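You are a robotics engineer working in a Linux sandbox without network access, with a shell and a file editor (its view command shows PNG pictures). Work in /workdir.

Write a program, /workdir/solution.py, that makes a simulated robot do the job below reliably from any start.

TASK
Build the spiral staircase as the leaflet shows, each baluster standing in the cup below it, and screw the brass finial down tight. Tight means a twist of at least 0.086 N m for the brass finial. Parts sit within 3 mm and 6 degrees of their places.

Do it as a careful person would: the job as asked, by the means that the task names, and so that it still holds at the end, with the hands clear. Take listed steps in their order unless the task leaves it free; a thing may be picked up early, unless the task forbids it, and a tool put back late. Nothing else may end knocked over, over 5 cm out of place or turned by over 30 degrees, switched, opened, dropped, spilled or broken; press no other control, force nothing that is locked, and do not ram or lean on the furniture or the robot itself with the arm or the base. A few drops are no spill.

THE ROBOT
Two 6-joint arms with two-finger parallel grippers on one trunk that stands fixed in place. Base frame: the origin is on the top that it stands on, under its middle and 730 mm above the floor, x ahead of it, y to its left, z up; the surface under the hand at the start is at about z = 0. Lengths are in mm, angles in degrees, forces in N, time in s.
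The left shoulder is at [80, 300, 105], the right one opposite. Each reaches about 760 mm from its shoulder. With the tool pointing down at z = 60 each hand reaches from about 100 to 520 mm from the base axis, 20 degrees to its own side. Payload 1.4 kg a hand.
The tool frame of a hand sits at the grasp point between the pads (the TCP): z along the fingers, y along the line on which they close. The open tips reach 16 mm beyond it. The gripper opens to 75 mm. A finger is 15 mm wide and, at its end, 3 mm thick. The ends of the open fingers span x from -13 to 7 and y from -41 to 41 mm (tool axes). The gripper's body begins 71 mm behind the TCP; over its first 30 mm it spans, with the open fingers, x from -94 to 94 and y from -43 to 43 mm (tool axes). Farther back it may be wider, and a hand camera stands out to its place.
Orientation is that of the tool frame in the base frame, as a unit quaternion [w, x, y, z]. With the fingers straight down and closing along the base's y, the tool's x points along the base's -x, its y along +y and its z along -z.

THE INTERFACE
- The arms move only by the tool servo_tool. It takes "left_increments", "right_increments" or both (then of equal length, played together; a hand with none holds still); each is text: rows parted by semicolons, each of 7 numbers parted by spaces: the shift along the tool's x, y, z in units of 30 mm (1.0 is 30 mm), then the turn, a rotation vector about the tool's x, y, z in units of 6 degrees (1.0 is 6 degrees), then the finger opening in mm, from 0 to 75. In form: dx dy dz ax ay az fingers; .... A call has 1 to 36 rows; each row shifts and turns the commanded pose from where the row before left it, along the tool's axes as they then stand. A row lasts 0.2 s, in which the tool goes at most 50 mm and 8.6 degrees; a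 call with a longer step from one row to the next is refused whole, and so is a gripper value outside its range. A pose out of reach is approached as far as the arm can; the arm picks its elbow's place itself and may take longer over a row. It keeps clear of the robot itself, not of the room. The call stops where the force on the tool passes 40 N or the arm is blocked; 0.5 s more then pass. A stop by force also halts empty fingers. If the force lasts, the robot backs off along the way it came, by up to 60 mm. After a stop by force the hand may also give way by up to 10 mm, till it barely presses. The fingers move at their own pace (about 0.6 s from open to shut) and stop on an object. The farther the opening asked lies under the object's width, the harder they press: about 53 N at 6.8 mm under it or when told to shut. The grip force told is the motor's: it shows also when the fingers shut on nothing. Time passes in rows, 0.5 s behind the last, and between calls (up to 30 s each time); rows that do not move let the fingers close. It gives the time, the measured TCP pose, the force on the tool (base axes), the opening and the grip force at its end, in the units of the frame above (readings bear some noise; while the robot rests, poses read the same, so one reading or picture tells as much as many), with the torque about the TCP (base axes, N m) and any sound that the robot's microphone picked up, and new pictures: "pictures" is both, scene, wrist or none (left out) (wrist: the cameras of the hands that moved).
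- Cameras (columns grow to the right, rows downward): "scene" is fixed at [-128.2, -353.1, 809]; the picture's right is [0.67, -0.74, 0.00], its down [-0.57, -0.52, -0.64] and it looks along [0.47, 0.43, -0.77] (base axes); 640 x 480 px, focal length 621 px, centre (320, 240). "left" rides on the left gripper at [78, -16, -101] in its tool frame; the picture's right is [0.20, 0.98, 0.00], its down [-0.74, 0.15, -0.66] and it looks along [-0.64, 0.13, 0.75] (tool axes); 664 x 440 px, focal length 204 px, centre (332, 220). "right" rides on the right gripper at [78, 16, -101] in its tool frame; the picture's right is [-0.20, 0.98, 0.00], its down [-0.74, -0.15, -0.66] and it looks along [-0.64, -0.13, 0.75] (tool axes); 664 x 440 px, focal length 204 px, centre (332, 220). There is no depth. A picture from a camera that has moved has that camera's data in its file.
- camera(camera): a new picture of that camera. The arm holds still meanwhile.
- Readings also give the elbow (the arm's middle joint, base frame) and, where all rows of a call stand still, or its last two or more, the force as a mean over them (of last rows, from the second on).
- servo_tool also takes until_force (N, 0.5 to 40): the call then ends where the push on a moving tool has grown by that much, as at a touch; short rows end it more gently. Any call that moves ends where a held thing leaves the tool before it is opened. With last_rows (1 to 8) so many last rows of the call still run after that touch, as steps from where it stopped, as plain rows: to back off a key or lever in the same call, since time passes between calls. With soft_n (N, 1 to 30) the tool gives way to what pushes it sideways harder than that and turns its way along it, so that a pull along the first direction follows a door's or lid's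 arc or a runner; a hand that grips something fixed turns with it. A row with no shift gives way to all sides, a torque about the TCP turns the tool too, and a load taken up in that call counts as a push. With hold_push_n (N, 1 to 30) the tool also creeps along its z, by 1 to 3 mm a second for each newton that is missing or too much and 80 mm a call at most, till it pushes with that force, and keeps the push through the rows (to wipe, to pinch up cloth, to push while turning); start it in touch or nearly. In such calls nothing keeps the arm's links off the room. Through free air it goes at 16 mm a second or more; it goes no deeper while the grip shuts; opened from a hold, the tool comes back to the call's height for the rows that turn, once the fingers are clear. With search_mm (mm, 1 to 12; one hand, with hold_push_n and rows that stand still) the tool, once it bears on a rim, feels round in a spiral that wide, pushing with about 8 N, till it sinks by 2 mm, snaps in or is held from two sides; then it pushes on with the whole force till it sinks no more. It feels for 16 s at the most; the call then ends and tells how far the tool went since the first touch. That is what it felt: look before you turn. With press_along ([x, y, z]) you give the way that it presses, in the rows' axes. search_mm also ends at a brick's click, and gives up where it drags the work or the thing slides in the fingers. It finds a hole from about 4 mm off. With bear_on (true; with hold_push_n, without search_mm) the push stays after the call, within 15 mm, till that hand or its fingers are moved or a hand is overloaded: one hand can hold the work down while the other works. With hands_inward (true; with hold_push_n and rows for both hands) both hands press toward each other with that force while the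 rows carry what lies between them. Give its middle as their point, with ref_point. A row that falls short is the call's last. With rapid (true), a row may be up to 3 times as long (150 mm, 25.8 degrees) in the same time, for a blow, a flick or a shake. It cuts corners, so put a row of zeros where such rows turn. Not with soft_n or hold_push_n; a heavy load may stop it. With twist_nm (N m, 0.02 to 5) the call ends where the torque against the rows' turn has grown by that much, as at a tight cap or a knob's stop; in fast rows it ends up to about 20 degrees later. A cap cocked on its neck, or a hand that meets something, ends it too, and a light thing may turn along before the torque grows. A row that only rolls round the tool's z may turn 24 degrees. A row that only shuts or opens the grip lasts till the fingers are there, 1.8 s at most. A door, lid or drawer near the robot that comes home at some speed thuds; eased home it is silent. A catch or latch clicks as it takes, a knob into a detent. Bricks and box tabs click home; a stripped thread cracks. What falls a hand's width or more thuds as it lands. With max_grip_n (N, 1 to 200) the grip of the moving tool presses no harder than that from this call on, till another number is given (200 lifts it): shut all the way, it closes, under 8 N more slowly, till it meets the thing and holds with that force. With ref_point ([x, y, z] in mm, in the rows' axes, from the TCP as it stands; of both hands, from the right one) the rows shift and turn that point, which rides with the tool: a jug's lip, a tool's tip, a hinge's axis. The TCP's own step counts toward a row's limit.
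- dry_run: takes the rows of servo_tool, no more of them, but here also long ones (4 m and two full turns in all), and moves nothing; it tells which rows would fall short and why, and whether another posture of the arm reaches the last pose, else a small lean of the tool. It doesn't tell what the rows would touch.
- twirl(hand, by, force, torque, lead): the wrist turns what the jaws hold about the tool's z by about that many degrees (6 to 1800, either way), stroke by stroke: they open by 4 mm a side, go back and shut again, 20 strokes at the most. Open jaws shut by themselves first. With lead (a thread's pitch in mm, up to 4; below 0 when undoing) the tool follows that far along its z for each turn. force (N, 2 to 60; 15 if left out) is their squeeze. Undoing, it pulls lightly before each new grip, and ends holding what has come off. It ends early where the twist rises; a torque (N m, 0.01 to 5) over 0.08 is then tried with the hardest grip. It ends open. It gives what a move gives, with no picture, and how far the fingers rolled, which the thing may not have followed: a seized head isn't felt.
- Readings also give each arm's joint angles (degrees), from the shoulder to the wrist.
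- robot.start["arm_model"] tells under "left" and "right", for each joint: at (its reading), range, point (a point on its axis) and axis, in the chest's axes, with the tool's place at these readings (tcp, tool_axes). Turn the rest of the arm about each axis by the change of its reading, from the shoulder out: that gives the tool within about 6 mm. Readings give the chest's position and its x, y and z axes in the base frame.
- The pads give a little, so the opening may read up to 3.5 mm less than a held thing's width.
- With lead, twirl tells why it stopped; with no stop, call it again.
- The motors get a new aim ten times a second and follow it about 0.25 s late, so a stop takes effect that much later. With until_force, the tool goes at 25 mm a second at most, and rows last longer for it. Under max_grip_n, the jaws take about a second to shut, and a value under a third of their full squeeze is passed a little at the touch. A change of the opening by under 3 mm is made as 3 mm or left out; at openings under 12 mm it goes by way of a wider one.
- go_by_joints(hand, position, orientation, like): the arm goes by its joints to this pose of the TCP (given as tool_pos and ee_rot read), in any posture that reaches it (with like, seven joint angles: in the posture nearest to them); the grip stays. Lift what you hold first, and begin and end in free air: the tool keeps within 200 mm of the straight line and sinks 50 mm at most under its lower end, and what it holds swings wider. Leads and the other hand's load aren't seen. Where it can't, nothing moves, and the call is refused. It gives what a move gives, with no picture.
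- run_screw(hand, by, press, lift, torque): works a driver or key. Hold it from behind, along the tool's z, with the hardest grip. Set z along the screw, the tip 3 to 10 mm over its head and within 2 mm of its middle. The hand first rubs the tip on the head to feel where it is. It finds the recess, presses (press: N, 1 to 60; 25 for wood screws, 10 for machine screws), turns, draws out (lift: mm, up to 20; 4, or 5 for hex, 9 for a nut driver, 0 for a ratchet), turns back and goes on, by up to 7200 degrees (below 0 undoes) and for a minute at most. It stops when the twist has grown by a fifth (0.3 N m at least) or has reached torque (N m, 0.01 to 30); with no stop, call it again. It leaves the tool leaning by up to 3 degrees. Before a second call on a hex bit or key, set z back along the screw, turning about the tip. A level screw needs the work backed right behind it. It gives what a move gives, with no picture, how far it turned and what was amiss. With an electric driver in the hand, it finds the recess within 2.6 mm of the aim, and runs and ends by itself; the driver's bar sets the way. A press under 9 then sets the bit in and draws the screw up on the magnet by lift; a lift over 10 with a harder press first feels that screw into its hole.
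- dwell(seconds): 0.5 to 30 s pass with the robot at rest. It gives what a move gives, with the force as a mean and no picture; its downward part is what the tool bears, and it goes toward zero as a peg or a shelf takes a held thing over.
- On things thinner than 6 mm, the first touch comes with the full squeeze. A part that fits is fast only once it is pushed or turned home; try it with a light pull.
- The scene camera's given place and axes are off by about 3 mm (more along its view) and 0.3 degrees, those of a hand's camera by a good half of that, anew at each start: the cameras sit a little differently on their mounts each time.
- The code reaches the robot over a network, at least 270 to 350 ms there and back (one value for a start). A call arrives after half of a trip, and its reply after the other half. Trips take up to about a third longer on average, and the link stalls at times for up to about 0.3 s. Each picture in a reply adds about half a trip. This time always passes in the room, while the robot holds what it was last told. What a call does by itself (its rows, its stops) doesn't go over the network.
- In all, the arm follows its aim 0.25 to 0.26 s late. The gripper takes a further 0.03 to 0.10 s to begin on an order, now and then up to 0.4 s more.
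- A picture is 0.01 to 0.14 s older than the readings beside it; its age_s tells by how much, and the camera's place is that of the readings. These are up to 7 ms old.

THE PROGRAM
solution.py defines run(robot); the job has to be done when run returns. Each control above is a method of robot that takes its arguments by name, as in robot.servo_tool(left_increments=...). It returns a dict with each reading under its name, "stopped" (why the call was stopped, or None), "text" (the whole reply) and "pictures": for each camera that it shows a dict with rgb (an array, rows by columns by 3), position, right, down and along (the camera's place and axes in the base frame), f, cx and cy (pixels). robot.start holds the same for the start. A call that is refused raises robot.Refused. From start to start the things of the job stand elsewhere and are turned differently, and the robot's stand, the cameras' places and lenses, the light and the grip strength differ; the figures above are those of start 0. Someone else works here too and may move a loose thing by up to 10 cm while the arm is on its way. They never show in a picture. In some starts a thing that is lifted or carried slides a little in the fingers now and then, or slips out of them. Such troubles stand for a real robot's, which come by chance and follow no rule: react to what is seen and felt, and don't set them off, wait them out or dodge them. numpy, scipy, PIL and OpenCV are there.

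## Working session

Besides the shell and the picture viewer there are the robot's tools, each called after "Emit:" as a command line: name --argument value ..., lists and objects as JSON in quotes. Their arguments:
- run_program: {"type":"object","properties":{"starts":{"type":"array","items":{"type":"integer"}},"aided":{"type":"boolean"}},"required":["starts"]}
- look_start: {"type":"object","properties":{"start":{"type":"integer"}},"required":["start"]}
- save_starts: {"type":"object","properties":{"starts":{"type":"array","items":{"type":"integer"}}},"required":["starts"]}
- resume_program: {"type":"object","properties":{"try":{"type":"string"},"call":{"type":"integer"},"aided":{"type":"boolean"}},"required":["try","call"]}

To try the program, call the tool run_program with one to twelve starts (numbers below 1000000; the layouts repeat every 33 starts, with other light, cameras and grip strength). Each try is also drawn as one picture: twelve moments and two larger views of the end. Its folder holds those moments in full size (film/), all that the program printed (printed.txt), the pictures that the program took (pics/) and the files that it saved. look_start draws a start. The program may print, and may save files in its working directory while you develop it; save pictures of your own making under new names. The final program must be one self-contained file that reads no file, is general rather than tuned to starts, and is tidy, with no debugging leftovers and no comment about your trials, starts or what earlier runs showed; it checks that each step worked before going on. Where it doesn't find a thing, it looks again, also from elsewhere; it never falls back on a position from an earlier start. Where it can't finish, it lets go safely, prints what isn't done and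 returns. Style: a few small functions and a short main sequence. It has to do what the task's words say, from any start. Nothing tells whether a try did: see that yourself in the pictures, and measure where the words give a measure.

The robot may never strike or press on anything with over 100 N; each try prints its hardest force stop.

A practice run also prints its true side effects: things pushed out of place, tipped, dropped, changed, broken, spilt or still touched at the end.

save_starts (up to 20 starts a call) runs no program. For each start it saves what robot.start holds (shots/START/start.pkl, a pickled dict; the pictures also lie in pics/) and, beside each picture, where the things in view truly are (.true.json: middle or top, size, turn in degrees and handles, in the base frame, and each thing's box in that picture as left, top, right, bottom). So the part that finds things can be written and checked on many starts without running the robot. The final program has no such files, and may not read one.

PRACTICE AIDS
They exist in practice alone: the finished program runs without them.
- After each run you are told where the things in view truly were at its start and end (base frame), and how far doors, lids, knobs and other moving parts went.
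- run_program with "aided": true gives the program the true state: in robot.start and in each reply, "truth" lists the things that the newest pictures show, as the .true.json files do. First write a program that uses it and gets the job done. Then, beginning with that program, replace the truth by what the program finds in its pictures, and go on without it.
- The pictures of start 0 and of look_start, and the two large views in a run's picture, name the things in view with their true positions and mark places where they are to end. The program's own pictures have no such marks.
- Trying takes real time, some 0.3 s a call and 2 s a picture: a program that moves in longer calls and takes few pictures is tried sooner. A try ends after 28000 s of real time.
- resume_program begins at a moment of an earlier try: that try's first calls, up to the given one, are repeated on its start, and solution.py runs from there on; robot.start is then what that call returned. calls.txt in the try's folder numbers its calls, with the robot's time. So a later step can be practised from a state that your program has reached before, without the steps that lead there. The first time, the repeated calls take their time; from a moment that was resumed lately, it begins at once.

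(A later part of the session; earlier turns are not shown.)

```bash
cd /workdir && cat src/d_room.py src/e_find.py src/f_survey.py
```

```text
# ---------------------------------------------------------------- keeping clear of things

LINK_BEADS = [[(-20, 0, -75, 48), (0, 0, 0, 52)],
              [(0, 0, -205, 42), (0, 0, -150, 36), (0, 0, -100, 36), (0, 0, -55, 48), (0, 0, 0, 58)],
              [(-205, 0, -15, 50), (-155, 0, 0, 36), (-105, 0, 0, 36), (-55, 0, 0, 42), (0, 0, 0, 60)],
              [(-44, 0, -125, 42), (-44, 0, -170, 42), (-105, 0, -168, 48)]]
HAND_BEADS = [(-44, 0, -85, 66), (-22, 0, -45, 60), (0, 0, 0, 44)]


def arm_beads(arm, joints):
    """Beads round an arm's links and its camera (the last four), and the tool's pose."""
    frames = arm.frames(joints)
    camera = [(x, -18 * arm.side, -116, radius) for x, radius in ((10, 12), (35, 12), (60, 12), (90, 24))]
    groups = [place(frame, beads) for frame, beads in zip(frames, LINK_BEADS)]
    return np.concatenate([*groups, place(frames[-1], camera)], -2), frames[-1]


def bead_gaps(beads, others):
    """For each set of beads, the narrowest gap to the other beads."""
    squares = ((beads[..., :3] ** 2).sum(-1)[..., None] + (others[..., None, :, :3] ** 2).sum(-1)
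               - 2 * beads[..., :3] @ np.swapaxes(others[..., :3], -1, -2))
    return (np.sqrt(abs(squares)) - beads[..., 3:] - others[..., None, :, 3]).min((-1, -2))


def plane_gaps(beads, planes):
    """For each set of beads, the narrowest gap to the convex body that the planes bound."""
    planes = np.asarray(planes, float)
    return ((beads[..., :3] @ planes[:, :3].T + planes[:, 3]).max(-1) - beads[..., 3]).min(-1)


def hand_gaps(beads, poses, opening):
    """For each tool pose and its set of beads, the narrowest gap between them and the hand."""
    local = np.concatenate([(beads[..., :3] - poses[:, None, :3, 3]) @ poses[:, :3, :3], beads[..., 3:]], -1)
    rows, columns = np.nonzero(norm(local[..., :3] - [-40, 0, -60], axis=-1) - local[..., 3] < 135)
    gaps = np.full(len(poses), 40.0)
    for solid in hand_solids(opening):
        np.minimum.at(gaps, rows, plane_gaps(local[rows, columns, None], solid.planes))
    return gaps


def trail(before, end):
    """The chain of nodes that a shortest-path search found to the end."""
    return [end] if before[end] < 0 else [*trail(before, before[end]), end]


class Room:
    """The arms, and everything that they have to keep clear of."""

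    def __init__(self, robot):
        self.robot, self.dice = robot, np.random.default_rng(0)
        self.left, self.right = self.arms = Arm(robot, "left"), Arm(robot, "right")
        self.loose, self.built, self.walls = [], [], []
        camera = robot.start["pictures"]["scene"]["position"]
        self.mast = np.vstack([string((0, 0, 15), (0, 0, 60), 50, 45), string((0, 0, 100), (0, 0, 420), 36, 40),
                               string((0, 0, 60), camera, 30, 40)[:20]])

    @property
    def base(self):
        return self.built[0].pose

    @property
    def parts(self):
        return self.built + self.loose

    def missing(self, kind):
        known = [*self.parts, *(arm.load for arm in self.arms if arm.load)]
        return ORDER.count(kind) - sum(part.kind is kind for part in known)

    def scene(self):
        return View(self.robot.camera(camera="scene")["pictures"]["scene"])

    def move_base(self, pose):
        motion = pose @ inv(self.base)
        for part in self.built:
            part.pose = motion @ part.pose

    def next_seat(self, kind):
        """Where the next part belongs, and how far above that it meets the socket or the pole."""
        below = self.built[-1]
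        if kind is NEWEL:
            return self.base @ shift(*polar(REACH, SOCKET, 0)), 10.0
        seat = self.base @ turn(z=FIRST_CUP) if below.kind is NEWEL else below.pose @ shift(z=below.kind.height) @ turn(z=PITCH)
        return seat, POLE - (inv(self.base) @ seat)[2, 3]

    def clearance(self, arm, joints, opening=None, load=None, parts=None, floor=-8):
        """The narrowest gap for each joint position. load: a part with its pose in the tool's frame."""
        joints, opening = np.atleast_2d(joints), round(arm.opening if opening is None else opening)
        gaps = np.where(slack(joints) < 2, -99.0, 99.0)
        if not (gaps > 0).any():
            return gaps
        beads, poses = arm_beads(arm, joints[gaps > 0])
        other = self.right if arm is self.left else self.left
        others, other_pose = arm_beads(other, other.aim)
        others = np.vstack([others, place(other_pose, HAND_BEADS), *([place(other_pose, other.load.beads())] if other.load else [])])
        things = np.vstack([self.mast, others + [0, 0, 0, 15], *(part.beads() for part in (self.parts if parts is None else parts))])
        moving = beads[:, 2:] if load is None else np.hstack([beads[:, 2:], place(poses, load.beads())])
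        corners = np.vstack([solid.corners for solid in hand_solids(opening)])
        outermost = np.hstack([moving, place(poses, np.pad(corners, ((0, 0), (0, 1))))])
        near = np.concatenate([np.broadcast_to(things, (len(poses), *things.shape)), beads[:, :6]], 1)
        gaps[gaps > 0] = np.min([bead_gaps(moving, things), bead_gaps(moving[:, 13:], beads[:, :6]),
                                 hand_gaps(near, poses, opening), *(plane_gaps(outermost, wall) for wall in self.walls),
                                 plane_gaps(outermost[:, 9:], [(0, 0, 1, -floor)]), plane_gaps(beads[:, 2:], [(0, 0, 1, -12)])], 0)
        return gaps

    def comfort(self, arm, poses, **options):
        """For any array of tool poses, the lesser of the gap to other things and the play left in the joints."""
        joints = arm.solve(poses).reshape(-1, 6)
        return np.minimum(self.clearance(arm, joints, **options), 2 * slack(joints) - 4).reshape(np.shape(poses)[:-2])

    def route(self, arm, goal, floor):
        """Joint positions by which straight moves lead to the goal clear of everything."""
        @lru_cache(maxsize=None)
        def free(i, j):
            way = np.linspace(stops[i], stops[j], int(abs(stops[i] - stops[j]).max() / 2.5) + 2)
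            gaps = self.clearance(arm, way, load=arm.load, floor=floor)
            share = np.linspace(0, 1, len(way))
            return (gaps >= np.minimum(14, np.minimum(gaps[0] - 1 + 8 * share, gaps[-1] - 1 + 8 * share[::-1]))).all()

        stops = arm.solve([tool(arm.root + polar(radius, azimuth, z), azimuth, lean) for azimuth in range(-100, 101, 20)
                           for radius in (170, 250, 340, 430) for z, lean in ((160, 10), (240, 30), (320, 45), (270, 70))])
        stops = np.array([arm.aim, *stops[self.clearance(arm, stops, load=arm.load, floor=floor) > 15], goal])
        lengths = norm(stops[:, None] - stops, axis=2) + 10
        for _ in range(600):
            way = trail(dijkstra(lengths, indices=0, return_predecessors=True)[1], len(stops) - 1)
            blocked = [leg for leg in zip(way, way[1:]) if not free(*leg)]
            if not blocked:
                break
            lengths[tuple(np.transpose(blocked))] = 0
        if blocked or way[0] != 0:
            raise Trouble(f"the {arm.name} arm finds no free way")
        return stops[way]

    def travel(self, arm, goal, floor=20):
        """Takes the arm to a joint position and lets it come to rest there."""
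        route = self.route(arm, goal, floor)
        arm.anchor()
        arm.settle([row for start, end in zip(route, route[1:]) for row in (*arm.swing(start, end), end)])

    def park(self, arm):
        """Folds an arm out of the other's way."""
        places = arm.solve([tool(arm.root + polar(180, arm.side * azimuth, 250), arm.side * azimuth, 35) for azimuth in (20, 0, -20)])
        goal = places[np.argmax(self.clearance(arm, places, load=arm.load) > 20)]
        if abs(goal - arm.aim).max() > 1:
            self.travel(arm, goal)


# ---------------------------------------------------------------- finding things in pictures

def presence(views, points, layer, doubt=0.2):
    """How well the views agree that there is something of a colour at each point."""
    total = 0
    for view in views:
        weight = np.minimum(1.5 * view.focal / norm(points - view.eye, axis=-1, keepdims=True), 1.2) ** 2
        total = total + weight * sample(view.marks, view.project(points))
    return total[..., layer] / (total[..., FREE] + doubt)


def woodiness(views, xs, ys):
    """How much like bare wood a rectangle of the table top looks, as rows of equal x."""
    return presence(views, np.stack(np.meshgrid(xs, ys, [0.0], indexing="ij"), -1)[:, :, 0], WOOD, 0.01)


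def steepest(places, profile):
    """Where a profile falls most."""
    return places[6 + np.argmax(np.convolve(profile, np.repeat([-1, 1], 6), "valid"))]


def find_walls(views, base=None):
    """The wall at the left and, round the base, the two leaflets and the other kit, as convex bodies."""
    ys = np.arange(330.0, 1000, 4)
    across = woodiness(views, np.arange(120.0, 420, 10), ys).mean(0)
    walls = [[(0, -1, 0, ys[np.argmax(np.cumsum(across - np.percentile(across, 90) + 0.2))] - 8)]]
    if base is not None:
        x, y = base[:2, 3]
        xs = np.arange(x + 60, x + 290, 3)
        foot = min(steepest(xs, woodiness(views, xs, y + np.arange(side, side + 100, 5)).mean(1)) for side in (-80, 60)) - 5
        ys = np.arange(y + 30, y - 290, -3)
        end = steepest(ys, -woodiness(views, foot + np.arange(15, 40, 4), ys).mean(0))
        ys = np.arange(end - 100, end - 280, -4)
        kit = steepest(ys, woodiness(views, foot - np.arange(150, 290, 8), ys).mean(0))
        face = (-1, 0, 0.22, foot)
        walls += [[face, (0, -1, 0, end - 5), (0, 0, 1, -275)], [face, (0, 1, 0, 55 - kit)],
                  *([(0, 1, 0, aside - kit), (-1, 0, 0, foot - front), (0, 0, 1, -height)]
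                    for aside, front, height in ((0, 310, 20), (8, 125, 88), (150, 310, 155)))]
    return walls


def see_base(view, built):
    """The base's pose in a view, told from its half turn by the green things on it; or None."""
    pose = find_base(view)
    if pose is None:
        return None
    greens = np.vstack([polar(REACH, SOCKET, 6), polar(REACH, FIRST_CUP, 2),
                        *(place(inv(built[0].pose) @ part.pose, part.kind.skeleton[:, :3]) for part in built[1:4])])
    poses = np.array([pose, pose @ turn(z=180)])
    scores = presence([view], place(poses, greens), GREEN, 0.01).mean(1)
    return poses[scores.argmax()] if np.ptp(scores) > 0.2 else None


def levelled(base):
    """The base's pose, set flat on the table unless it clearly is not."""
    flat = shift(*base[:2, 3], DECK) @ turn(z=bearing(base[:3, 0]))
    return flat if base[2, 2] > np.cos(np.radians(1.2)) else base


def spots(views, middle, extent, kind, height):
    """The places at some height over the table where a part's colour shows most."""
    steps = np.arange(-extent, extent, 3.0)
    grid = np.stack(np.meshgrid(middle[0] + steps, middle[1] + steps, [height]), -1)[:, :, 0]
    found = blur(presence(views, grid, kind.colour), 1)
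    peaks = (found == cv2.dilate(found, np.ones((9, 9)))) & (found > 0.15)
    return grid[peaks][np.argsort(-found[peaks])]


def match(views, kind, origin, rests):
    """The pose near an origin in which a part's skeleton lies best on its colour, and how well."""
    poses = np.array([shift(*origin) @ joint_turns(2, np.arange(0, 360, 8)) @ rest for rest in rests]).reshape(-1, 4, 4)
    dice = np.random.default_rng(0)
    for size in (1, 1, 0.7, 0.5, 0.3, 0):
        scores = presence(views, place(poses, kind.skeleton[:, :3]), kind.colour).mean(1)
        best = poses[np.argsort(-scores)[:4]]
        poses = np.array([*best, *(shift(*dice.normal(0, [2, 2, 1.5]) * size) @ pose
                                   @ about(kind.skeleton[0, :3], turn(*dice.normal(0, 3.5 * size, 3) * [1, 1, not kind.round]))
                                   for pose in best for _ in range(40 * (size > 0)))])
    return best[0], scores.max()


def verify(views, kind, pose, others=()):
    """Refines a pose by the outline in the nearest views; also tells what share of the outline they show."""
    middle = place(pose, kind.skeleton[:, :3])
    clear = [sample(view.marks, view.project(middle))[:, FREE].mean() ** 3 / norm(view.eye - middle[0]) for view in views]
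    fits = [(view, *trace(view, kind.solids, pose, [3] * 6, 6, others)) for view in np.take(views, np.argsort(clear)[:-6:-1])]
    fits = [fit for fit in sorted(fits, key=lambda fit: -fit[2])[:3] if fit[2] > 0.2]
    if len(fits) < 2:
        return pose, 0.0
    pose = fuse([(view, 0, edges) for view, _, _, edges in fits], [pose], [[4, 4, 4, 5, 5, 5]])[0]
    return pose, np.mean([fit[2] for fit in fits])


def find_parts(room, views, middle, extent, fallen=False):
    """Adds to the room those of the missing parts that the views show. fallen: they may lie on any side."""
    def taken(points):
        known = np.vstack([part.beads() for part in room.parts])
        return (norm(points[:, None, :3] - known[:, :3], axis=2) < known[:, 3] + 3).any(1)

    for kind in (LANDING, TREAD, SLEEVE, NEWEL, FINIAL):
        standing = kind in (SLEEVE, NEWEL) and not fallen
        rests = kind.rests if fallen else kind.rests[:1] if standing else kind.rests[1:] if kind is FINIAL else kind.rests[:2]
        places = spots(views, middle, extent, kind, 35 if standing else 10) if room.missing(kind) else np.empty((0, 3))
        outside = np.min([plane_gaps(np.pad(places, ((0, 0), (0, 1)))[:, None], wall) for wall in room.walls], 0) > 0
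        places = places[outside & ~taken(places)][:8 if kind.round else 26]
        guesses = [match(views, kind, [*spot[:2], 2], rests) for spot in places]
        fits = [(*verify(views, kind, pose), score) for pose, score in guesses if score > (0.65 if kind is FINIAL else 0.3)]
        for pose, share, score in sorted(fits, key=lambda fit: -fit[1] - fit[2] / 2):
            if room.missing(kind) and share > (0.42 if kind is FINIAL else 0.62) and taken(place(pose, kind.skeleton)).mean() < 0.4:
                room.loose.append(Part(kind, pose))


# ---------------------------------------------------------------- looking round

HIGH = 75.0  # the hand keeps above this while it is not known where everything lies


def viewpoints(room, arm, target, near, far, floor):
    """Joint positions from which an arm's camera sees a point past its own fingers."""
    poses = []
    for heading, lean, across, below, distance in room.dice.uniform([-70, 0, -25, 8, near], [70, 75, 25, 22, far], (900, 5)):
        hand = tool((0, 0, 0), bearing(target - arm.root) + heading, lean)
        seen = arm.mount[:3, 3] + (turn(x=across) @ turn(y=-below))[:3, 2] * distance
        poses.append(shift(*target - place(hand, seen)) @ hand)
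    joints = arm.solve(poses)
    return joints[(room.clearance(arm, joints, load=arm.load, floor=floor) > 28) & (slack(joints) > 4)]


def tour(room, arm, part, count):
    """Views of the place of a part from postures as unlike each other as can be."""
    visited = [arm.aim]
    for _ in range(count):
        choices = viewpoints(room, arm, part.pose[:3, 3], 170, 400 if arm is room.left else 480, HIGH)
        if len(choices):
            visited.append(choices[np.argmax(norm(choices[:, None] - np.array(visited), axis=2).min(1))])
            with suppress(Trouble):
                room.travel(arm, visited[-1], HIGH)
                yield arm.look()


def sweep(room, arm, azimuths, views):
    """Looks over the table from close to an arm's foot, minding the wall as it comes into view."""
    for azimuth in azimuths:
        room.walls = find_walls(views)
        goal = arm.solve(tool(arm.root + polar(160, azimuth, 195), azimuth, 12))
        with suppress(Trouble):
            if room.clearance(arm, goal)[0] > 20:
                room.travel(arm, goal, 150)
                views.append(arm.look())
    room.park(arm)


def study(room, arm, views, count):
    """Calibrates an arm on the base's tiles. The base may be moved meanwhile."""
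    sightings, bases, cost = [], [room.base], 0.0
    earlier = [view for view in views if view.arm is arm and arm is room.left]
    for view in chain(earlier, tour(room, arm, room.built[0], 2 * count)):
        views += [view] * (view not in views)
        seen = see_base(arm.place_view(view), room.built)
        if seen is not None:
            sighting, before = (view.joints, inv(view.pose) @ seen), cost
            moved = calibrate(arm, [*sightings, (*sighting, len(bases))], [*bases, seen])
            stayed = calibrate(arm, [*sightings, (*sighting, len(bases) - 1)], bases)
            bases, cost = moved if moved[1] + 15 < stayed[1] else stayed
            sightings.append((*sighting, len(bases) - 1))
            room.move_base(levelled(calibrate(arm, sightings, bases)[0][-1]))
        if len(sightings) >= count:
            break
    room.park(arm)
    if len(sightings) < 2 and arm is room.left:
        raise Trouble("the left camera does not make out the base")


def rise(arm):
    """Lifts a hand straight up, then draws it in over everything."""
    arm.anchor()
    position = arm.pose()[:3, 3]
    outward = bearing(position - arm.root)
    arm.follow(arm.line(tool([*position[:2], 140], bearing(-arm.pose()[:3, 0]), 5)))
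    arm.grip(20)
    arm.follow(arm.line(tool([*position[:2], 270], outward, 38), 25))
    arm.follow(arm.line(tool(arm.root + polar(180, outward, 270), outward, 38), 25))


def survey(room):
    """Finds the base, what stands round it and the loose parts, and calibrates both arms."""
    views = [room.scene(), room.left.look(), room.right.look()]
    for arm in room.arms:
        rise(arm)
    sweep(room, room.left, (0, 35, 70, -35, -70), views)
    sweep(room, room.right, (60, 25, -10), views)
    base = next((seen for view in views for seen in [see_base(view, [])] if seen is not None), None)
    if base is None:
        raise Trouble("the base is nowhere to be seen")
    room.built.append(Part(BASE, shift(*base[:2, 3], DECK) @ turn(z=bearing(base[:3, 0]))))
    views = views[1:]
    for arm, count in ((room.left, 10), (room.right, 5)):
        room.walls = find_walls([view.arm.place_view(view) for view in views], room.base)
        study(room, arm, views, count)
    room.walls = find_walls([view.arm.place_view(view) for view in views], room.base)
    for corner in ((250, -250), (-220, -50), (0, 220), (-150, -300), (0, 0)):
        find_parts(room, views, room.base[:2, 3], 450)
        if not any(room.missing(kind) for kind in ORDER):
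            break
        views += look_round(room, Part(BASE, shift(*corner) @ room.base), 3)


def look_round(room, part, count):
    """Views of the place of a part by a free hand: the left one, if that gets near enough."""
    views = []
    for arm in room.arms:
        if not arm.load and len(views) < count and (arm is room.right or norm(part.pose[:3, 3] - arm.root) < 600):
            arm.grip(20)
            views += tour(room, arm, part, count)
            room.park(arm)
    return views


def search(room, kind, last):
    """Looks for a missing part: on the pole, round where it last was, then all over the table."""
    for extent, corner in ((180, None), (450, (-200, 0)), (450, (0, -250)), (450, (0, 220)), (450, (220, -250))):
        place_ = Part(kind, shift(*last[:2]) if corner is None else shift(*corner) @ room.base)
        views = look_round(room, place_, 5)
        if views and kind is ORDER[len(room.built) - 1]:
            pose, _ = match(views, kind, room.next_seat(kind)[0][:3, 3], kind.rests[:1])
            pose, share = verify(views, kind, pose, [(part.kind.solids, part.pose) for part in room.built[-4:]])
            room.loose += [Part(kind, pose)] * (share > 0.62)
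        for fallen in (False, True) if views else ():
            find_parts(room, views, place_.pose[:2, 3], extent, fallen)
        if not room.missing(kind):
            return
    raise Trouble(f"a {kind.name} is nowhere to be seen")


def relocate(room):
    """Finds the base anew."""
    for attempt in range(3):
        for view in [*look_round(room, room.built[0], 2), room.scene()]:
            seen = see_base(view, room.built)
            if seen is not None and (view.hand or attempt):
                return room.move_base(levelled(seen))
    raise Trouble("the base is nowhere to be seen")
```

```bash
cd /workdir && cat src/g_plan.py src/z_dev.py dev.py tmp/plan.py tmp/t4.py tmp/why.py; ls . tmp runs
```

```text
# ---------------------------------------------------------------- choosing grips and ways

LEAST, STANDOFF = 3.0, 36.0  # the narrowest gap allowed; how far from a grip the hand begins and ends
HOVER, LOW = 12.0, 7.0  # heights of a held part over an entry and over its seat
TURNS = np.arange(-150.0, 261, 5)  # by which a part on the pole may stand ahead of its place


def backed(poses, distance):
    """Tool poses drawn back and up."""
    poses = np.array(poses)
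    poses[..., :3, 3] += distance * unit([0, 0, 1] - poses[..., :3, 2])
    return poses


def without(parts, part):
    return [other for other in parts if other is not part]


def strain(comfort):
    return np.where(comfort > LEAST, (np.maximum(14 - comfort, 0) / 2.5) ** 2, np.inf)


@lru_cache(maxsize=None)
def fits_round(kind, grip):
    """Whether the open hand gets to a grip without touching the part itself."""
    poses = np.array([backed(grip.pose, d) for d in np.linspace(0, STANDOFF, 4)])
    return hand_gaps(np.tile(kind.beads, (4, 1, 1)), poses, grip.opening).min() > 2.5


def access(room, arm, kind, poses, choices, others, lift=45.0):
    """The cost of getting to a part and lifting it, for each of its poses and each of some grips."""
    costs = np.full((len(poses), len(choices)), np.inf)
    for opening in {grip.opening for grip in choices}:
        same = np.array([grip.opening == opening and fits_round(kind, grip) for grip in choices])
        tools = np.array(poses)[:, None] @ np.array([grip.pose for grip in choices])[same]
        coming = room.comfort(arm, [backed(tools, d) for d in np.linspace(0, STANDOFF, 4)], opening=opening, parts=others)
        going = room.comfort(arm, [shift(z=h) @ tools for h in (lift / 2, lift)], opening=opening - 10, parts=others)
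        costs[:, same] = strain(np.vstack([coming, going]).min(0))
    return costs + [grip.cost for grip in choices]


class Plan:
    """The ways in which the left hand can bring the next part to its seat."""

    def __init__(self, room, kind, others):
        self.room, self.kind, self.others, self.ways = room, kind, others, {}
        self.seat, self.entry = room.next_seat(kind)
        self.grips = [grip for grip in kind.grips if grip.held is grip]
        self.release = access(room, room.left, kind, self.seat @ joint_turns(2, TURNS), self.grips, others, LOW)
        self.remaining = np.where(kind.round | (TURNS == 0), 0, np.inf)  # the cost of seating a part that rests at a turn
        self.regrasps = {}
        home = np.searchsorted(TURNS, 0)
        for here in np.flatnonzero((TURNS >= 10) & (TURNS <= 200) & (not kind.round)):
            worst = np.maximum.accumulate(self.release[here:home - 1:-1])[:0:-1]
            costs = worst + self.remaining[home:here, None] + 30
            there, grip = np.unravel_index(costs.argmin(), costs.shape)
            self.remaining[here] = costs.min()
            if costs.min() < np.inf:
                self.regrasps[TURNS[here]] = self.grips[grip], TURNS[home + there]

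    def way_down(self, grip):
        """The cost and the (height, turn) steps of the best way from over the entry to just over the seat."""
        if grip not in self.ways:
            self.ways[grip] = self.search(grip, self.release[:, self.grips.index(grip)] + self.remaining)
        return self.ways[grip]

    def search(self, grip, endings):
        heights = np.linspace(LOW, self.entry + HOVER, int(self.entry / 12) + 2)
        steps = np.stack(np.meshgrid(heights, TURNS, indexing="ij"), -1).reshape(-1, 2)
        if not self.kind.round:  # low down, the rail has to stay ahead of the baluster before it
            steps = steps[(abs(steps[:, 1] - 103) < 100) | (steps[:, 0] > 62) | (steps == [LOW, 0]).all(1)]
        if endings.min() < np.inf:
            poses = self.seat @ joint_turns(2, steps[:, 1])
            poses[:, :3, 3] += steps[:, :1] * self.seat[:3, 2]
            strains = strain(self.room.comfort(self.room.left, poses @ grip.pose, opening=grip.opening - 10, parts=self.others))
            steps, strains = steps[strains < np.inf], strains[strains < np.inf]
        if endings.min() == np.inf or not (steps[:, 0] == heights[-1]).any():
            return np.inf, None
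        apart, top = abs(steps[:, None] - steps) / [12, 5], steps[:, 0] == heights[-1]
        lengths = (apart < 1.4).all(2) * (norm(apart, axis=2) * (1 + strains) / 10 + (top * strains)[:, None])
        lengths, before, _ = dijkstra(lengths, indices=np.flatnonzero(top), return_predecessors=True, min_only=True)
        costs = np.where(steps[:, 0] == LOW, lengths + endings[np.searchsorted(TURNS, steps[:, 1])], np.inf)
        return costs.min(), steps[trail(before, costs.argmin())]

    def taking(self, poses, others, dead_end=np.inf):
        """The cost of the whole step for each pose of a loose part and each of its grips."""
        costs = access(self.room, self.room.left, self.kind, poses, self.kind.grips, others)
        return costs + [min(self.way_down(grip.held)[0], dead_end) if column.min() < np.inf else 0
                        for grip, column in zip(self.kind.grips, costs.T)]

    def best_pick(self, parts):
        """The loose part to take next and the grip for it, or None."""
        costs = np.vstack([self.taking([part.pose], without(self.others, part)) for part in parts])
        part, grip = np.unravel_index(costs.argmin(), costs.shape)
        return (parts[part], self.kind.grips[grip]) if costs.min() < np.inf else None

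    def best_restaging(self, arm, part):
        """The cost, grip and new resting pose of the best way for an arm to put a part within the left hand's means."""
        kind, others, best = self.kind, without(self.others, part), (np.inf, None, None)
        first = access(self.room, arm, kind, [part.pose], kind.grips, others)[0]
        choices = [kind.grips[i] for i in np.argsort(first)[:min(12, (first < np.inf).sum())]]
        rest = shift(*-place(kind.rests[1], kind.skeleton[:, :3]).mean(0)[:2]) @ kind.rests[1]
        for tried, spot in enumerate(free_spots(self.room, others) if choices else ()):
            poses = shift(*spot) @ joint_turns(2, np.arange(0, 360, 20)) @ rest
            costs = access(self.room, arm, kind, poses, [grip.held for grip in choices], others) + np.sort(first)[:len(choices)]
            poses, costs = poses[costs.min(1) < np.inf], costs[costs.min(1) < np.inf]
            if len(poses):
                costs += self.taking(poses, others, dead_end=300).min(1)[:, None]
                pose, grip = np.unravel_index(costs.argmin(), costs.shape)
                best = min(best, (costs.min(), choices[grip], poses[pose]), key=lambda option: option[0])
            if best[0] < first.min() + 15 * tried:
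                break
        return best


def free_spots(room, others):
    """Places on the table just in front of the robot, the roomiest first."""
    spots = np.array([(x, y, 0) for x in (130, 170) for y in range(-200, 641, 40)], float)
    beads = np.c_[spots + [0, 0, 40], np.full(len(spots), 55)][:, None]
    gaps = np.min([bead_gaps(beads, np.vstack([room.mast, *(part.beads() for part in others)])),
                   *(plane_gaps(beads, wall) for wall in room.walls), norm(spots - room.left.root, axis=1) - 170], 0)
    return spots[np.argsort(-gaps)[:(gaps > 0).sum()]]


import pickle,time,traceback
np.set_printoptions(precision=2,suppress=True,linewidth=170)
LOG=[]
class Rec:
    "records every call"
    def __init__(s,r): s.r=r; s.start=r.start; s.Refused=r.Refused; s.n=0; s.last=r.start
    def __getattr__(s,k):
        def f(**kw):
            out=getattr(s.r,k)(**kw); s.n+=1; s.last=out
            if 'truth' in out and out['truth']: s.truth=out['truth']
            if out.get('stopped') or any('reach' in x for x in out): print('  !!',s.n,k,out.get('stopped'),[x for x in out if 'reach' in x])
            return out
        return f
def keep(tag,view,**more):
    LOG.append(dict(tag=tag,pic=dict(rgb=view.rgb.astype('uint8'),f=view.focal,cx=view.centre[0]+.5,cy=view.centre[1]+.5),pose=view.pose.copy(),**more))
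    if view.hand: LOG[-1].update(hand=view.hand[0][1],op=2*abs(view.hand[0][0][0].corners[:,1]).min())
def things(tr,name): return [t for t in (tr['things'] if isinstance(tr,dict) else tr) if name in t['name']]
def run(robot):
    t0=time.time()
    try: test(Rec(robot))
    except Exception: traceback.print_exc()
    print('real s',round(time.time()-t0)); pickle.dump(LOG,open('log.pkl','wb'))
import sys,glob,pickle,json,time
from PIL import Image
for _f in sorted(glob.glob('/workdir/src/[a-y]_*.py')): exec(compile(open(_f).read(),_f,'exec'))
np.set_printoptions(precision=2,suppress=True,linewidth=180)
def truth(s): 
    return json.load(open(f'/workdir/shots/{s}/pics/000_scene.true.json'))['things']
def tile(view,marks,S=400,box=None,label='',pad=1.25,gamma=.7):
    "marks: list of (world points or pixels, colour)"
    U=[(view.project(m) if m.shape[-1]==3 else m,c) for m,c in marks]
    if box is None:
        u=U[0][0]; lo,hi=np.clip(u.min(0),0,None),np.minimum(u.max(0),view.rgb.shape[1::-1]); w=max((hi-lo).max(),10)*pad+6; o=(lo+hi)/2-w/2
    else: o=np.array(box[:2],float); w=box[2]
    z=S/w
    im=cv2.warpAffine(view.rgb,np.array([[z,0,-o[0]*z],[0,z,-o[1]*z]]),(S,S),flags=cv2.INTER_CUBIC)/255.
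    im=np.ascontiguousarray((np.clip(im/max(np.percentile(im,99),.1),0,1)**gamma*255).astype('uint8'))
    for u,c in U:
        if c is not None:
            for p in np.clip((u-o)*z,-99,9999): cv2.circle(im,(int(round(p[0])),int(round(p[1]))),1,c,-1)
    if view.focal<300: im=np.ascontiguousarray(im[::-1,::-1])
    cv2.putText(im,str(label),(4,14),0,.5,(0,0,255),1); return im
def sheet(tiles,cols=4,name='/workdir/tmp/a.png'):
    tiles=list(tiles); cols=min(cols,len(tiles))
    while len(tiles)%cols: tiles.append(tiles[0]*0)
    Image.fromarray(np.vstack([np.hstack(tiles[i:i+cols]) for i in range(0,len(tiles),cols)])).save(name)
def contour(view,shape,pose,others=()): return place(pose,outline(view.eye,shape,pose,[*others,*view.hand])[0])
RED=(255,0,0); CYAN=(0,255,255); YEL=(255,255,0)
def logs(run):
    L=pickle.load(open(glob.glob('/workdir/runs/%s*'%run)[0]+'/log.pkl','rb'))
    for e in L:
        if 'pic' in e: e['view']=View(e['pic'],e['pose'],[(hand_solids(e['op']),e['hand'])] if 'hand' in e else ())
    return L
def ortho(view,x0=-100,x1=750,y0=-400,y1=850,res=1.,z=0):
    X,Y=np.meshgrid(np.arange(x1,x0,-res),np.arange(y1,y0,-res),indexing='ij'); P=np.dstack([X,Y,0*X+z]); u=view.project(P)
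    im=sample(view.rgb,u); im[((P-view.eye)@view.pose[:3,2]<10)]=0; im=np.ascontiguousarray(im.astype('uint8'))
    for x in range(int(np.ceil(x0/100))*100,x1,100): cv2.line(im,(0,int((x1-x)/res)),(9999,int((x1-x)/res)),(0,255,255),1); cv2.putText(im,str(x),(2,int((x1-x)/res)-2),0,.4,(255,0,0),1)
    for y in range(int(np.ceil(y0/100))*100,y1,100): cv2.line(im,(int((y1-y)/res),0),(int((y1-y)/res),9999),(0,255,255),1); cv2.putText(im,str(y),(int((y1-y)/res)+2,12),0,.4,(255,0,0),1)
    return im
def views(s):
    E,tb=pickle.load(open('/workdir/tmp/views_%d.pkl'%s,'rb'))
    for e in E: e['view']=View(e['pic'],e['pose'],[(hand_solids(round(e['op'])),e['hand'])] if 'hand' in e else ())
    return E,tb
exec(open('dev.py').read())
CEN={'stair tread':(TREAD,(29.5,6.4,36.5)),'stair landing':(LANDING,(29.5,21,36.5)),'pole sleeve':(SLEEVE,(0,0,28)),'newel post':(NEWEL,(0,0,34)),'brass finial':(FINIAL,(0,0,17))}
def alltruth(s):
    T={}
    for f in glob.glob(f'shots/{s}/pics/*.true.json'):
        for t in json.load(open(f))['things']: T[t['name'],tuple(t['centre'])]=t
    return list(T.values())
def true_room(s):
    class R: start=pickle.load(open(f'shots/{s}/start.pkl','rb'))
    room=Room(R); T=alltruth(s); b=[t for t in T if t['name']=='tiled stair base'][0]
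    room.built=[Part(BASE,shift(*b['centre'][:2],DECK)@turn(z=b['yaw']))]
    sl=[t for t in T if 'sleeve' in t['name'] or 'newel' in t['name']]
    x0,y0=(sl[0]['centre'][0],sl[0]['centre'][1]+50*('newel' in sl[0]['name'])) if sl else (242,{6:120,25:320}[s])
    for t in T:
        if t['name'] in CEN:
            k,c=CEN[t['name']]
            if k.round: P=turn(z=t['yaw'] if k is not FINIAL else (s*97)%360)@turn(y=t['tilt'])
            else:
                r=rotation(k.rests[1]); P=turn(*unit(r)*t['tilt']); P=turn(z=t['yaw']-bearing(P[:3,0]))@P
            room.loose.append(Part(k,shift(*t['centre'])@P@shift(*-np.array(c))))
    e=y0-322; room.walls=[[(0,-1,0,y0+345)],[(-1,0,.2,x0+283),(0,-1,0,y0-140),(0,0,1,-275)],[(0,1,0,-(e-15)),(0,0,1,-88),(-1,0,0,x0+160)],[(-1,0,.2,x0+283),(0,1,0,-(e-25))],[(0,1,0,-e),(0,0,1,-20),(-1,0,0,x0-30)],[(0,1,0,-(e-150)),(0,0,1,-155),(-1,0,0,x0-30)]]
    for a in room.arms: a.aim=a.solve(tool(a.root+polar(180,20*a.side*(a.side<0),250),20*a.side*(a.side<0),35))
    return room
def gname(g): return '~'*(g.held is not g)+gname0(g.held)
def gname0(g): return '%s%.0f/%.0f'%('h' if g.width==17.7 else 'b' if g.cost else '',bearing(-g.pose[:3,0]) if abs(g.pose[2,2])>.99 else bearing(g.pose[:3,1])-90,np.degrees(np.arctan2(-g.pose[2,0],-g.pose[2,2])))
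if __name__=='__main__' and len(sys.argv)>1:
  for s in map(int,sys.argv[1:]):
    room=true_room(s); t0=time.time(); out=[]
    for kind in (NEWEL,*[TREAD]*7,LANDING,SLEEVE,FINIAL):
        parts=[p for p in room.loose if p.kind is kind]; note=''; pick=0
        for i in range(3*bool(parts)):
            plan=Plan(room,kind,room.parts); pick=plan.best_pick(parts)
            if pick: break
            (c,g,pose),arm,part=min([(plan.best_restaging(a,p),a,p) for a in room.arms for p in parts],key=lambda o:o[0][0])
            if not g: break
            note+=' S%s(%s)'%(arm.name[0],gname(g)); part.pose=pose
        if pick:
            part,g=pick; room.loose.remove(part); c,way=plan.way_down(g.held); d=0 if kind.round else way[-1,1]; note+=' %s d%d c%d'%(gname(g),d,c)
            while d: g,d=plan.regrasps[d]; note+='>%s d%d'%(gname(g),d)
        elif pick is None: note+=' FAIL %s'%[p.middle()[:2].round() for p in parts]; room.loose.remove(parts[0])
        else: note+=' -'
        room.built.append(Part(kind,room.next_seat(kind)[0])); out.append(kind.name[:2]+note)
    print(s,round(time.time()-t0),'|'.join(out),flush=True)
exec(open('tmp/why.py').read())
for s in map(int,sys.argv[1:]):
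    E,tb=views(s); V=[e['view'] for e in E if e['tag']!='scene']; room=true_room(s); T=room.loose; room.loose=[]; room.built[0].pose=tb; t0=time.time()
    y0=round((tb[1,3]-120)/100)*100+120
    W=find_walls(V,tb); room.walls=W; W0=find_walls([e['view'] for e in E if e['tag']=='scene']+V[:1])
    sb=[(b is not None and round(wrap(bearing(b[:3,0])-bearing(tb[:3,0])))) for v in V if find_base(v) is not None for b in [see_base(v,[])]]
    find_parts(room,V,tb[:2,3],450)
    err=[(p.kind.name[:2],round(min([norm(p.middle()-q.middle()) for q in T if q.kind is p.kind]+[999]))) for p in room.loose]
    print(s,'wall',W[0][0][3]-y0,W0[0][0][3]-y0,'foot',W[1][0][3],'end',round(W[1][1][3]-y0),'kit',round(-W[3][0][3]-y0),sb,'missing',[k.name for k in set(ORDER) if room.missing(k)],[e for e in err if e[1]>4],round(time.time()-t0),flush=True)
import sys; _a=sys.argv; sys.argv=_a[:1]; exec(open('tmp/plan.py').read()); sys.argv=_a
import inspect
_s=open('src/d_room.py').read(); _s=_s[_s.index('    def clearance'):_s.index('    def comfort')]
import textwrap; _s=textwrap.dedent(_s).replace('def clearance','def terms').replace('gaps[gaps > 0] = np.min(','return np.array(').replace('])], 0)','])])')
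exec(_s)
def why(room,arm,pose,**k):
    q=arm.solve(pose)
    if slack(q)<2: return 'J%s'%(np.argmin(np.minimum(q-LOWEST,HIGHEST-q))+1 if q[0]<900 else 'x')
    t=terms(room,arm,q,**k)[:,0]; n=['b','self','h',*['W%d'%i for i in range(len(room.walls))],'floor','low']; i=t.argmin()
    return '%s%d'%(n[i],t[i]) if t[i]<2*slack(q)-4 else 'j%d'%(2*slack(q)-4)
def stack(room,n):
    for kind in (NEWEL,*[TREAD]*7,LANDING,SLEEVE,FINIAL)[:n]: room.built.append(Part(kind,room.next_seat(kind)[0]))
def allwhy(s,xy,arm=0,n=4):
    room=true_room(s); p=min(room.loose,key=lambda p:norm(p.middle()[:2]-xy)); a=room.arms[arm]
    room.loose=[q for q in room.loose if q.kind.round and q is not p and p.kind is not FINIAL]
    G=[g for g in p.kind.grips if fits_round(p.kind,g)]
    e=np.array([room.comfort(a,[backed(p.pose@g.pose,b) for b in (0,36)]+[shift(z=45)@p.pose@g.pose],opening=g.opening).min() for g in G])
    print(s,p.kind.name,p.pose[:3,3].round(),bearing(p.pose[:3,0]).round(),p.pose[2,2].round(2),[(gname(G[i]),int(e[i]),[why(room,a,backed(p.pose@G[i].pose,b),opening=G[i].opening) for b in (0,36)]) for i in np.argsort(-e)[:n]])
.:
dev.py
exp1.py
exp10.py
exp11.py
exp12.py
exp13.py
exp14.py
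exp15.py
exp16.py
exp2.py
exp3.py
exp4.py
exp5.py
exp6.py
exp7.py
exp8.py
exp9.py
expbase.py
explib.py
geo.py
mk.sh
pics
runs
shots
solution.py
src
src_ctx4
start0
tmp
vis0.py

runs:
003_start1
004_start7
005_start11
006_start1
007_start22
008_start22
009_start22
010_start22
011_start0
012_start0
013_start0
014_start26
015_start26
016_start26
017_start26
018_start26
019_start26
020_start26
021_start26
022_start26
023_start26
024_start0
024_start1
024_start12
024_start17
024_start20
024_start25
024_start26
024_start28
024_start3
024_start31
024_start6
024_start7
025_start26
025_start3

tmp:
a.png
allplan.sh
b.png
bundle.py
c.png
cal.pkl
cal.py
cal2.py
cal3.py
cal4.py
cams.py
crop.py
det.py
dry.py
fk1.py
g1.py
g2.py
g3.py
linkfit.py
m0.png
m12.png
m18.png
m24.png
m30.png
m6.png
mont.py
p.txt
p0.txt
p1.txt
plan.py
plot.py
prep.py
sight.pkl
st.py
state.py
t.py
t1.py
t2.py
t3.py
t4.py
treadP.pkl
views_0.pkl
views_1.pkl
views_12.pkl
views_17.pkl
views_20.pkl
views_25.pkl
views_26.pkl
views_28.pkl
views_31.pkl
views_6.pkl
views_7.pkl
why.py
```

View /workdir/start0/pics/000_scene.png

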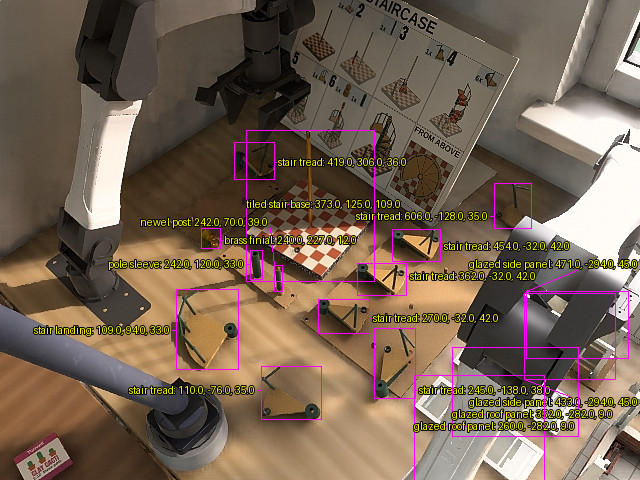

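```bash
cd /workdir && cat exp7.py; echo ------; cat exp13.py; echo -----; cat exp14.py; echo ----; cat exp15.py; echo ---; cat tmp/st.py; ls runs/024_start0; head -c 1500 shots/0/pics/000_scene.true.json
```

```text
def test(robot):
    L,R,base=setup(robot)
    part=shift(355.6,-2.7,5)@turn(z=-90)
    G=tool(polar(REACH,-3.5,62),78,40)   # tool in the tread frame
    L.opening=30
    L.follow(L.swing(L.solve(tool([250,40,240],-30,35)))); L.settle(L.swing(L.solve(shift(z=70)@part@G)))
    for h,reach in ((30,18),(0,6)):
        v=L.look(); part,sh=fit_part(v,TREAD,part,[4,4,4,.5,.5,2],reach); keep('pick',v,T=part); print('part',part[:3,3],rotation(part),sh)
        L.settle(L.line(shift(z=h)@part@G))
    held=inv(L.pose())@part
    print('err',(L.pose()-L.goal())[:3,3],'width',L.grip(0,40))
    L.tremble(L.line(shift(z=25)@L.goal(),2.5)); L.follow(L.line(shift(z=70)@L.goal()))
    v=L.look(); T,sh=fit_part(v,TREAD,L.pose()@held,[3,3,3,.5,.5,1],6); keep('held',v,T=T); held=inv(L.pose())@T
    print('in hand',(G@held)[:3,3],rotation(G@held),sh,L.width())
    top=lambda h,a=-106: shift(*base[:2,3],DECK+POLE+h)@turn(z=a)
    L.follow(L.swing(L.solve(shift(-50,-30,15)@top(10)@inv(held)))); L.settle(L.line(top(12)@inv(held)))
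    R.settle(R.swing(R.solve(tool([345,-110,235],15,45))))
    both=lambda tag:fuse([gap(a.look(),TREAD,L.pose()@held,base,tag+a.name[0],[(hand_solids(3),L.pose())] if a is R else []) for a in (L,R)])
    for h in (5,4,4,4):
        d,tilt=both('top'); print('d',d,'tilt',tilt,'lag',(L.pose()-L.goal())[:3,3])
        if norm(d[:2])<.7 and d[2]<6: break
        L.settle([L.solve(shift(*([0,0,h]-d))@about((L.pose()@held)[:3,3],turn(*-tilt))@L.pose())])
    L.tremble(L.line(shift(z=-d[2]-9)@L.goal(),1.)); lag=(L.pose()-L.goal())[:3,3]; print('lag',lag,L.reply['left_contact_force'])
    print(both('on'))
    if lag[2]>4: return
    R.follow(R.swing(R.solve(tool([310,-140,220],25,35))))
    def state(tag):
        print(tag,'lag',(L.pose()-L.goal())[:3,3],L.reply['left_contact_force'],L.width(),[(t['centre'],t['yaw'],t['tilt']) for t in things(robot.truth,'base')])
        for a in (R,L):
            v=a.look(); B,n=track_base(v,base); T,sh=fit_part(v,TREAD,L.pose()@held,[3,3,3,1,1,1],8,[(hand_solids(3),L.pose())]); keep(tag+a.name[0],v,T=T,B=B)
            print('  ',a.name,n,'base',(inv(base)@B)[:3,3],rotation(inv(base)@B),'tread',(inv(B)@T)[:3,3],rotation(inv(B)@T),round(sh,2))
        return inv(B)@T
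    for i in range(3):
        L.tremble(L.line(shift(z=-50)@L.goal(),4.)); rel=state('down')
    axis=(L.goal()@held)[:3,3]; g=L.goal(); a=-75-bearing(rel[:3,0]); dz=rel[2,3]-8
    L.tremble(list(L.solve([shift(z=-dz*t)@about(axis,turn(z=a*t))@g for t in np.linspace(0,1,25)[1:]]))); rel=state('turned')
    L.settle([L.solve(about(axis,turn(z=-75-bearing(rel[:3,0])))@shift(z=6-rel[2,3])@L.goal())]); rel=state('aimed')
    L.tremble(L.line(shift(z=-rel[2,3]-2)@L.goal(),1.)); rel=state('seated')
    L.grip(20); L.follow(L.line(L.goal()@shift(z=-50))); v=L.look(); B,n=track_base(v,base); T,sh=fit_part(v,TREAD,B@turn(z=-75),[2,2,2,1,1,2],4); keep('free',v,T=T)
    print('free',n,(inv(B)@T)[:3,3],rotation(inv(B)@T),sh)
------
def test(robot):
    L,R=restore(robot,ST['arms']); base,held,axis=ST['base'],ST['held'],ST['axis']+[2,2,0]; P=place(base,[0,0,POLE]); out=bearing(ST['base'][:3,3]-[60,300,0])
    def tell(tag):
        r=L.reply; v=R.look(); keep(tag,v,T=L.pose()@held)
        print(tag,'lag',(L.pose()-L.goal())[:3,3],'%.1f'%rotation(L.pose()@inv(L.goal()))[2],'w',L.width(),r['left_gripper_force'],'t',r['left_ft_torque'],r['left_contact_force'],[(t['centre'][:2],t['yaw']) for n in ('finial','base') for t in things(robot.truth,n)],[r[k] for k in r if not k.startswith(('left','right','chest','time','text','stopped','pictures','truth'))])
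    at=lambda a,z: shift(axis[0],axis[1],z)@turn(z=out+a)@tool([0,0,10],0,75)@shift(z=-7)
    arc=lambda a,b,z: list(L.solve([at(x,z) for x in np.linspace(a,b,int(abs(a-b)/7)+2)[1:]])); a=-57
    L.aim=L.solve(at(-57,206)); axis=axis+[1,1,0]
    L.settle(arc(a,2,211)); tell('open'); L.grip(0,200); L.settle([L.solve(at(2,207))]); tell('shut'); a=2
    for i in range(8):
        L.tremble(arc(a,a-7,207)); a-=7; tell(a)
    L.grip(34); L.settle(); tell('open')
    state(robot,L,R,base=base,held=held,axis=axis)
-----
def test(robot):
    L,R=restore(robot,ST['arms']); base,held,axis=ST['base'],ST['held'],ST['axis']+[2,2,0]; out=bearing(ST['base'][:3,3]-[60,300,0])
    def tell(tag,pic=False):
        r=L.reply
        if pic: v=R.look(); print('     ',[(t['centre'][:2],t['yaw']) for n in ('finial','base') for t in things(robot.truth,n)])
        print(tag,'lag',(L.pose()-L.goal())[:3,3],'%.1f'%rotation(L.pose()@inv(L.goal()))[2],'t',r['left_ft_torque'],r['left_contact_force'])
    at=lambda a,z: shift(axis[0],axis[1],z)@turn(z=out+a)@tool([0,0,10],0,75)@shift(z=-7)
    arc=lambda a,b,z: list(L.solve([at(x,z) for x in np.linspace(a,b,int(abs(a-b)/5)+2)[1:]])); a=-57
    def ahead(path):
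        d=np.gradient(np.array([L.aim,*path]),axis=0)[1:]; return list(path+np.clip(d/.3,-1,1)*FRICTION*.8)
    L.aim=L.solve(at(-57,206)); axis=axis+[1,1,0]
    for f in (0,200,20):
        L.settle(arc(a,2,211)); a=2
        if f: L.grip(0,f)
        for i in range(3):
            L.follow(ahead(np.array(arc(a,a-15,209)))); a-=15; tell('grip %d %d'%(f,a),i==2)
        L.grip(34)
    for f,tw in ((0,.05),(200,.09),(200,.15),(200,.3)):
        L.settle(arc(a,2,211)); a=2
        if f: L.grip(0,f)
        L.follow(ahead(np.array(arc(a,-43,209))),twist_nm=tw); a=wrap(bearing(L.pose()[:3,2])-out); tell('tw %d %.2f %d'%(f,tw,a),True)
        L.grip(34); L.anchor()
----
def rise(arm):
    arm.anchor(); p=arm.pose()[:3,3]; out=bearing(p-arm.root)
    arm.follow(arm.line(tool([*p[:2],140],bearing(-arm.pose()[:3,0]),5))); arm.follow(arm.line(tool([*p[:2],270],out,38),25)); arm.follow(arm.line(tool(arm.root+polar(200,out,270),out,38),25))
def shot(arm,tag):
    v=arm.look(); keep(tag,v,arm=arm.name,q=arm.reading(),aim=arm.aim.copy(),mount=arm.mount,seen=find_base(v)); return v
def board_views(room,arm,base,count):
    out=bearing(base[:3,3]-arm.root); rng=np.random.default_rng(0); P=[]
    for i in range(600):
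        H=tool([0,0,0],out+rng.uniform(-70,70),rng.uniform(0,50)); ray=turn(x=rng.uniform(-25,25))@turn(y=-rng.uniform(8,22))
        P.append(shift(*base[:3,3]-place(H,arm.mount[:3,3]+ray[:3,2]*rng.uniform(170,400 if arm.side>0 else 460)))@H)
    Q=arm.solve(P); Q=Q[(room.clearance(arm,Q,floor=70)>20)&(slack(Q)>4)]; got=[arm.aim]
    for i in range(min(count,len(Q))): got.append(Q[np.argmax(norm(Q[:,None]-np.array(got),axis=2).min(1))])
    return sorted(got[1:],key=lambda q:q[0])
def test(robot):
    room=Room(robot); L,R=room.arms; T=robot.start['truth']
    t=things(T,'base')[0]; base=shift(*t['centre'][:2],DECK)@turn(z=t['yaw']); room.parts=[Part(BOARD,base)]
    y0=round((t['centre'][1]-120)/100)*100+120; s=things(T,'sleeve'); x0,y0=s[0]['centre'][:2] if s else (242,y0)
    room.walls=[[(0,-1,0,y0+345)],[(-1,0,.2,x0+283),(0,-1,0,y0-150),(0,0,1,-275)],[(0,1,0,-(y0-330)),(0,0,1,-160),(-1,0,0,170)],[(-1,0,0,x0+283),(0,1,0,-(y0-330))]]
    rise(L); rise(R)
    for arm,azs,z,lean in ((L,(-70,-35,0,35,70),165,3),(R,(-10,25,60),220,22)):
        for az in azs:
            q=arm.solve(tool(arm.root+polar(170,az,z),az,lean))
            if room.clearance(arm,q)[0]>10: room.travel(arm,q); shot(arm,'sweep')
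        if arm is R: keep('scene',View(robot.camera(camera='scene')['pictures']['scene']))
        for q in board_views(room,arm,base,12 if arm is L else 5):
            try: room.travel(arm,q); shot(arm,'cal')
            except Trouble as e: print(e)
        room.travel(arm,arm.solve(tool(arm.root+polar(190,0,250),0,35)))
    print(len(LOG),sum(e.get('seen') is not None for e in LOG))
---
# prints the saved state of a run as source
import pickle,glob,sys,numpy as np
e=[e for e in pickle.load(open(glob.glob('/workdir/runs/%s*'%sys.argv[1])[0]+'/log.pkl','rb')) if e['tag']=='state'][int(sys.argv[2]) if len(sys.argv)>2 else -1]
np.set_printoptions(precision=8,suppress=True,linewidth=9999,threshold=99999); print('array=np.array\nST='+repr(e).replace('\n',' '))
calls.txt
film
film.png
log.pkl
pics
printed.txt
solution.py
{"time_s": 0.0, "things": [{"name": "tiled stair base", "centre": [373.0, 125.0, 109.0], "size": [156.0, 156.0, 218.0], "yaw": -83.0, "tilt": 0, "foot_top_z": [0.0, 218.0], "box": [246, 130, 374, 281]}, {"name": "stair tread", "centre": [270.0, -32.0, 42.0], "size": [77.0, 65.0, 73.0], "yaw": -90.0, "tilt": 0, "foot_top_z": [5.0, 78.0], "box": [318, 299, 369, 333]}, {"name": "stair tread", "centre": [245.0, -138.0, 38.0], "size": [77.0, 65.0, 73.0], "yaw": -1.0, "tilt": 18, "foot_top_z": [-8.0, 85.0], "box": [374, 328, 415, 398]}, {"name": "stair tread", "centre": [362.0, -32.0, 42.0], "size": [77.0, 65.0, 73.0], "yaw": -90.0, "tilt": 0, "foot_top_z": [5.0, 78.0], "box": [357, 263, 406, 295]}, {"name": "stair tread", "centre": [110.0, -76.0, 35.0], "size": [77.0, 65.0, 73.0], "yaw": 100.0, "tilt": 17, "foot_top_z": [-11.0, 80.0], "box": [261, 366, 321, 419]}, {"name": "stair tread", "centre": [454.0, -32.0, 42.0], "size": [77.0, 65.0, 73.0], "yaw": -90.0, "tilt":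 0, "foot_top_z": [5.0, 78.0], "box": [392, 229, 440, 261]}, {"name": "stair tread", "centre": [606.0, -128.0, 35.0], "size": [77.0, 65.0, 73.0], "yaw": 47.0, "tilt": 17, "foot_top_z": [-11.0, 80.0], "box": [494, 183, 531, 228]}, {"name": "stair tread", "centre": [419.0, 306.0, 36.0], "size": [77.0, 65.0, 73.0], "yaw": -98.0, "tilt": 23, "foot_top_z": [-11.0, 83.0], "box": [234, 142, 274, 179]}, {"name": "stair landing", "centre": [109.0, 94.0, 33.0], "size": [77.0, 94.0, 73.0], "yaw": 107.0, "tilt": 11, "foot_top_z":
```

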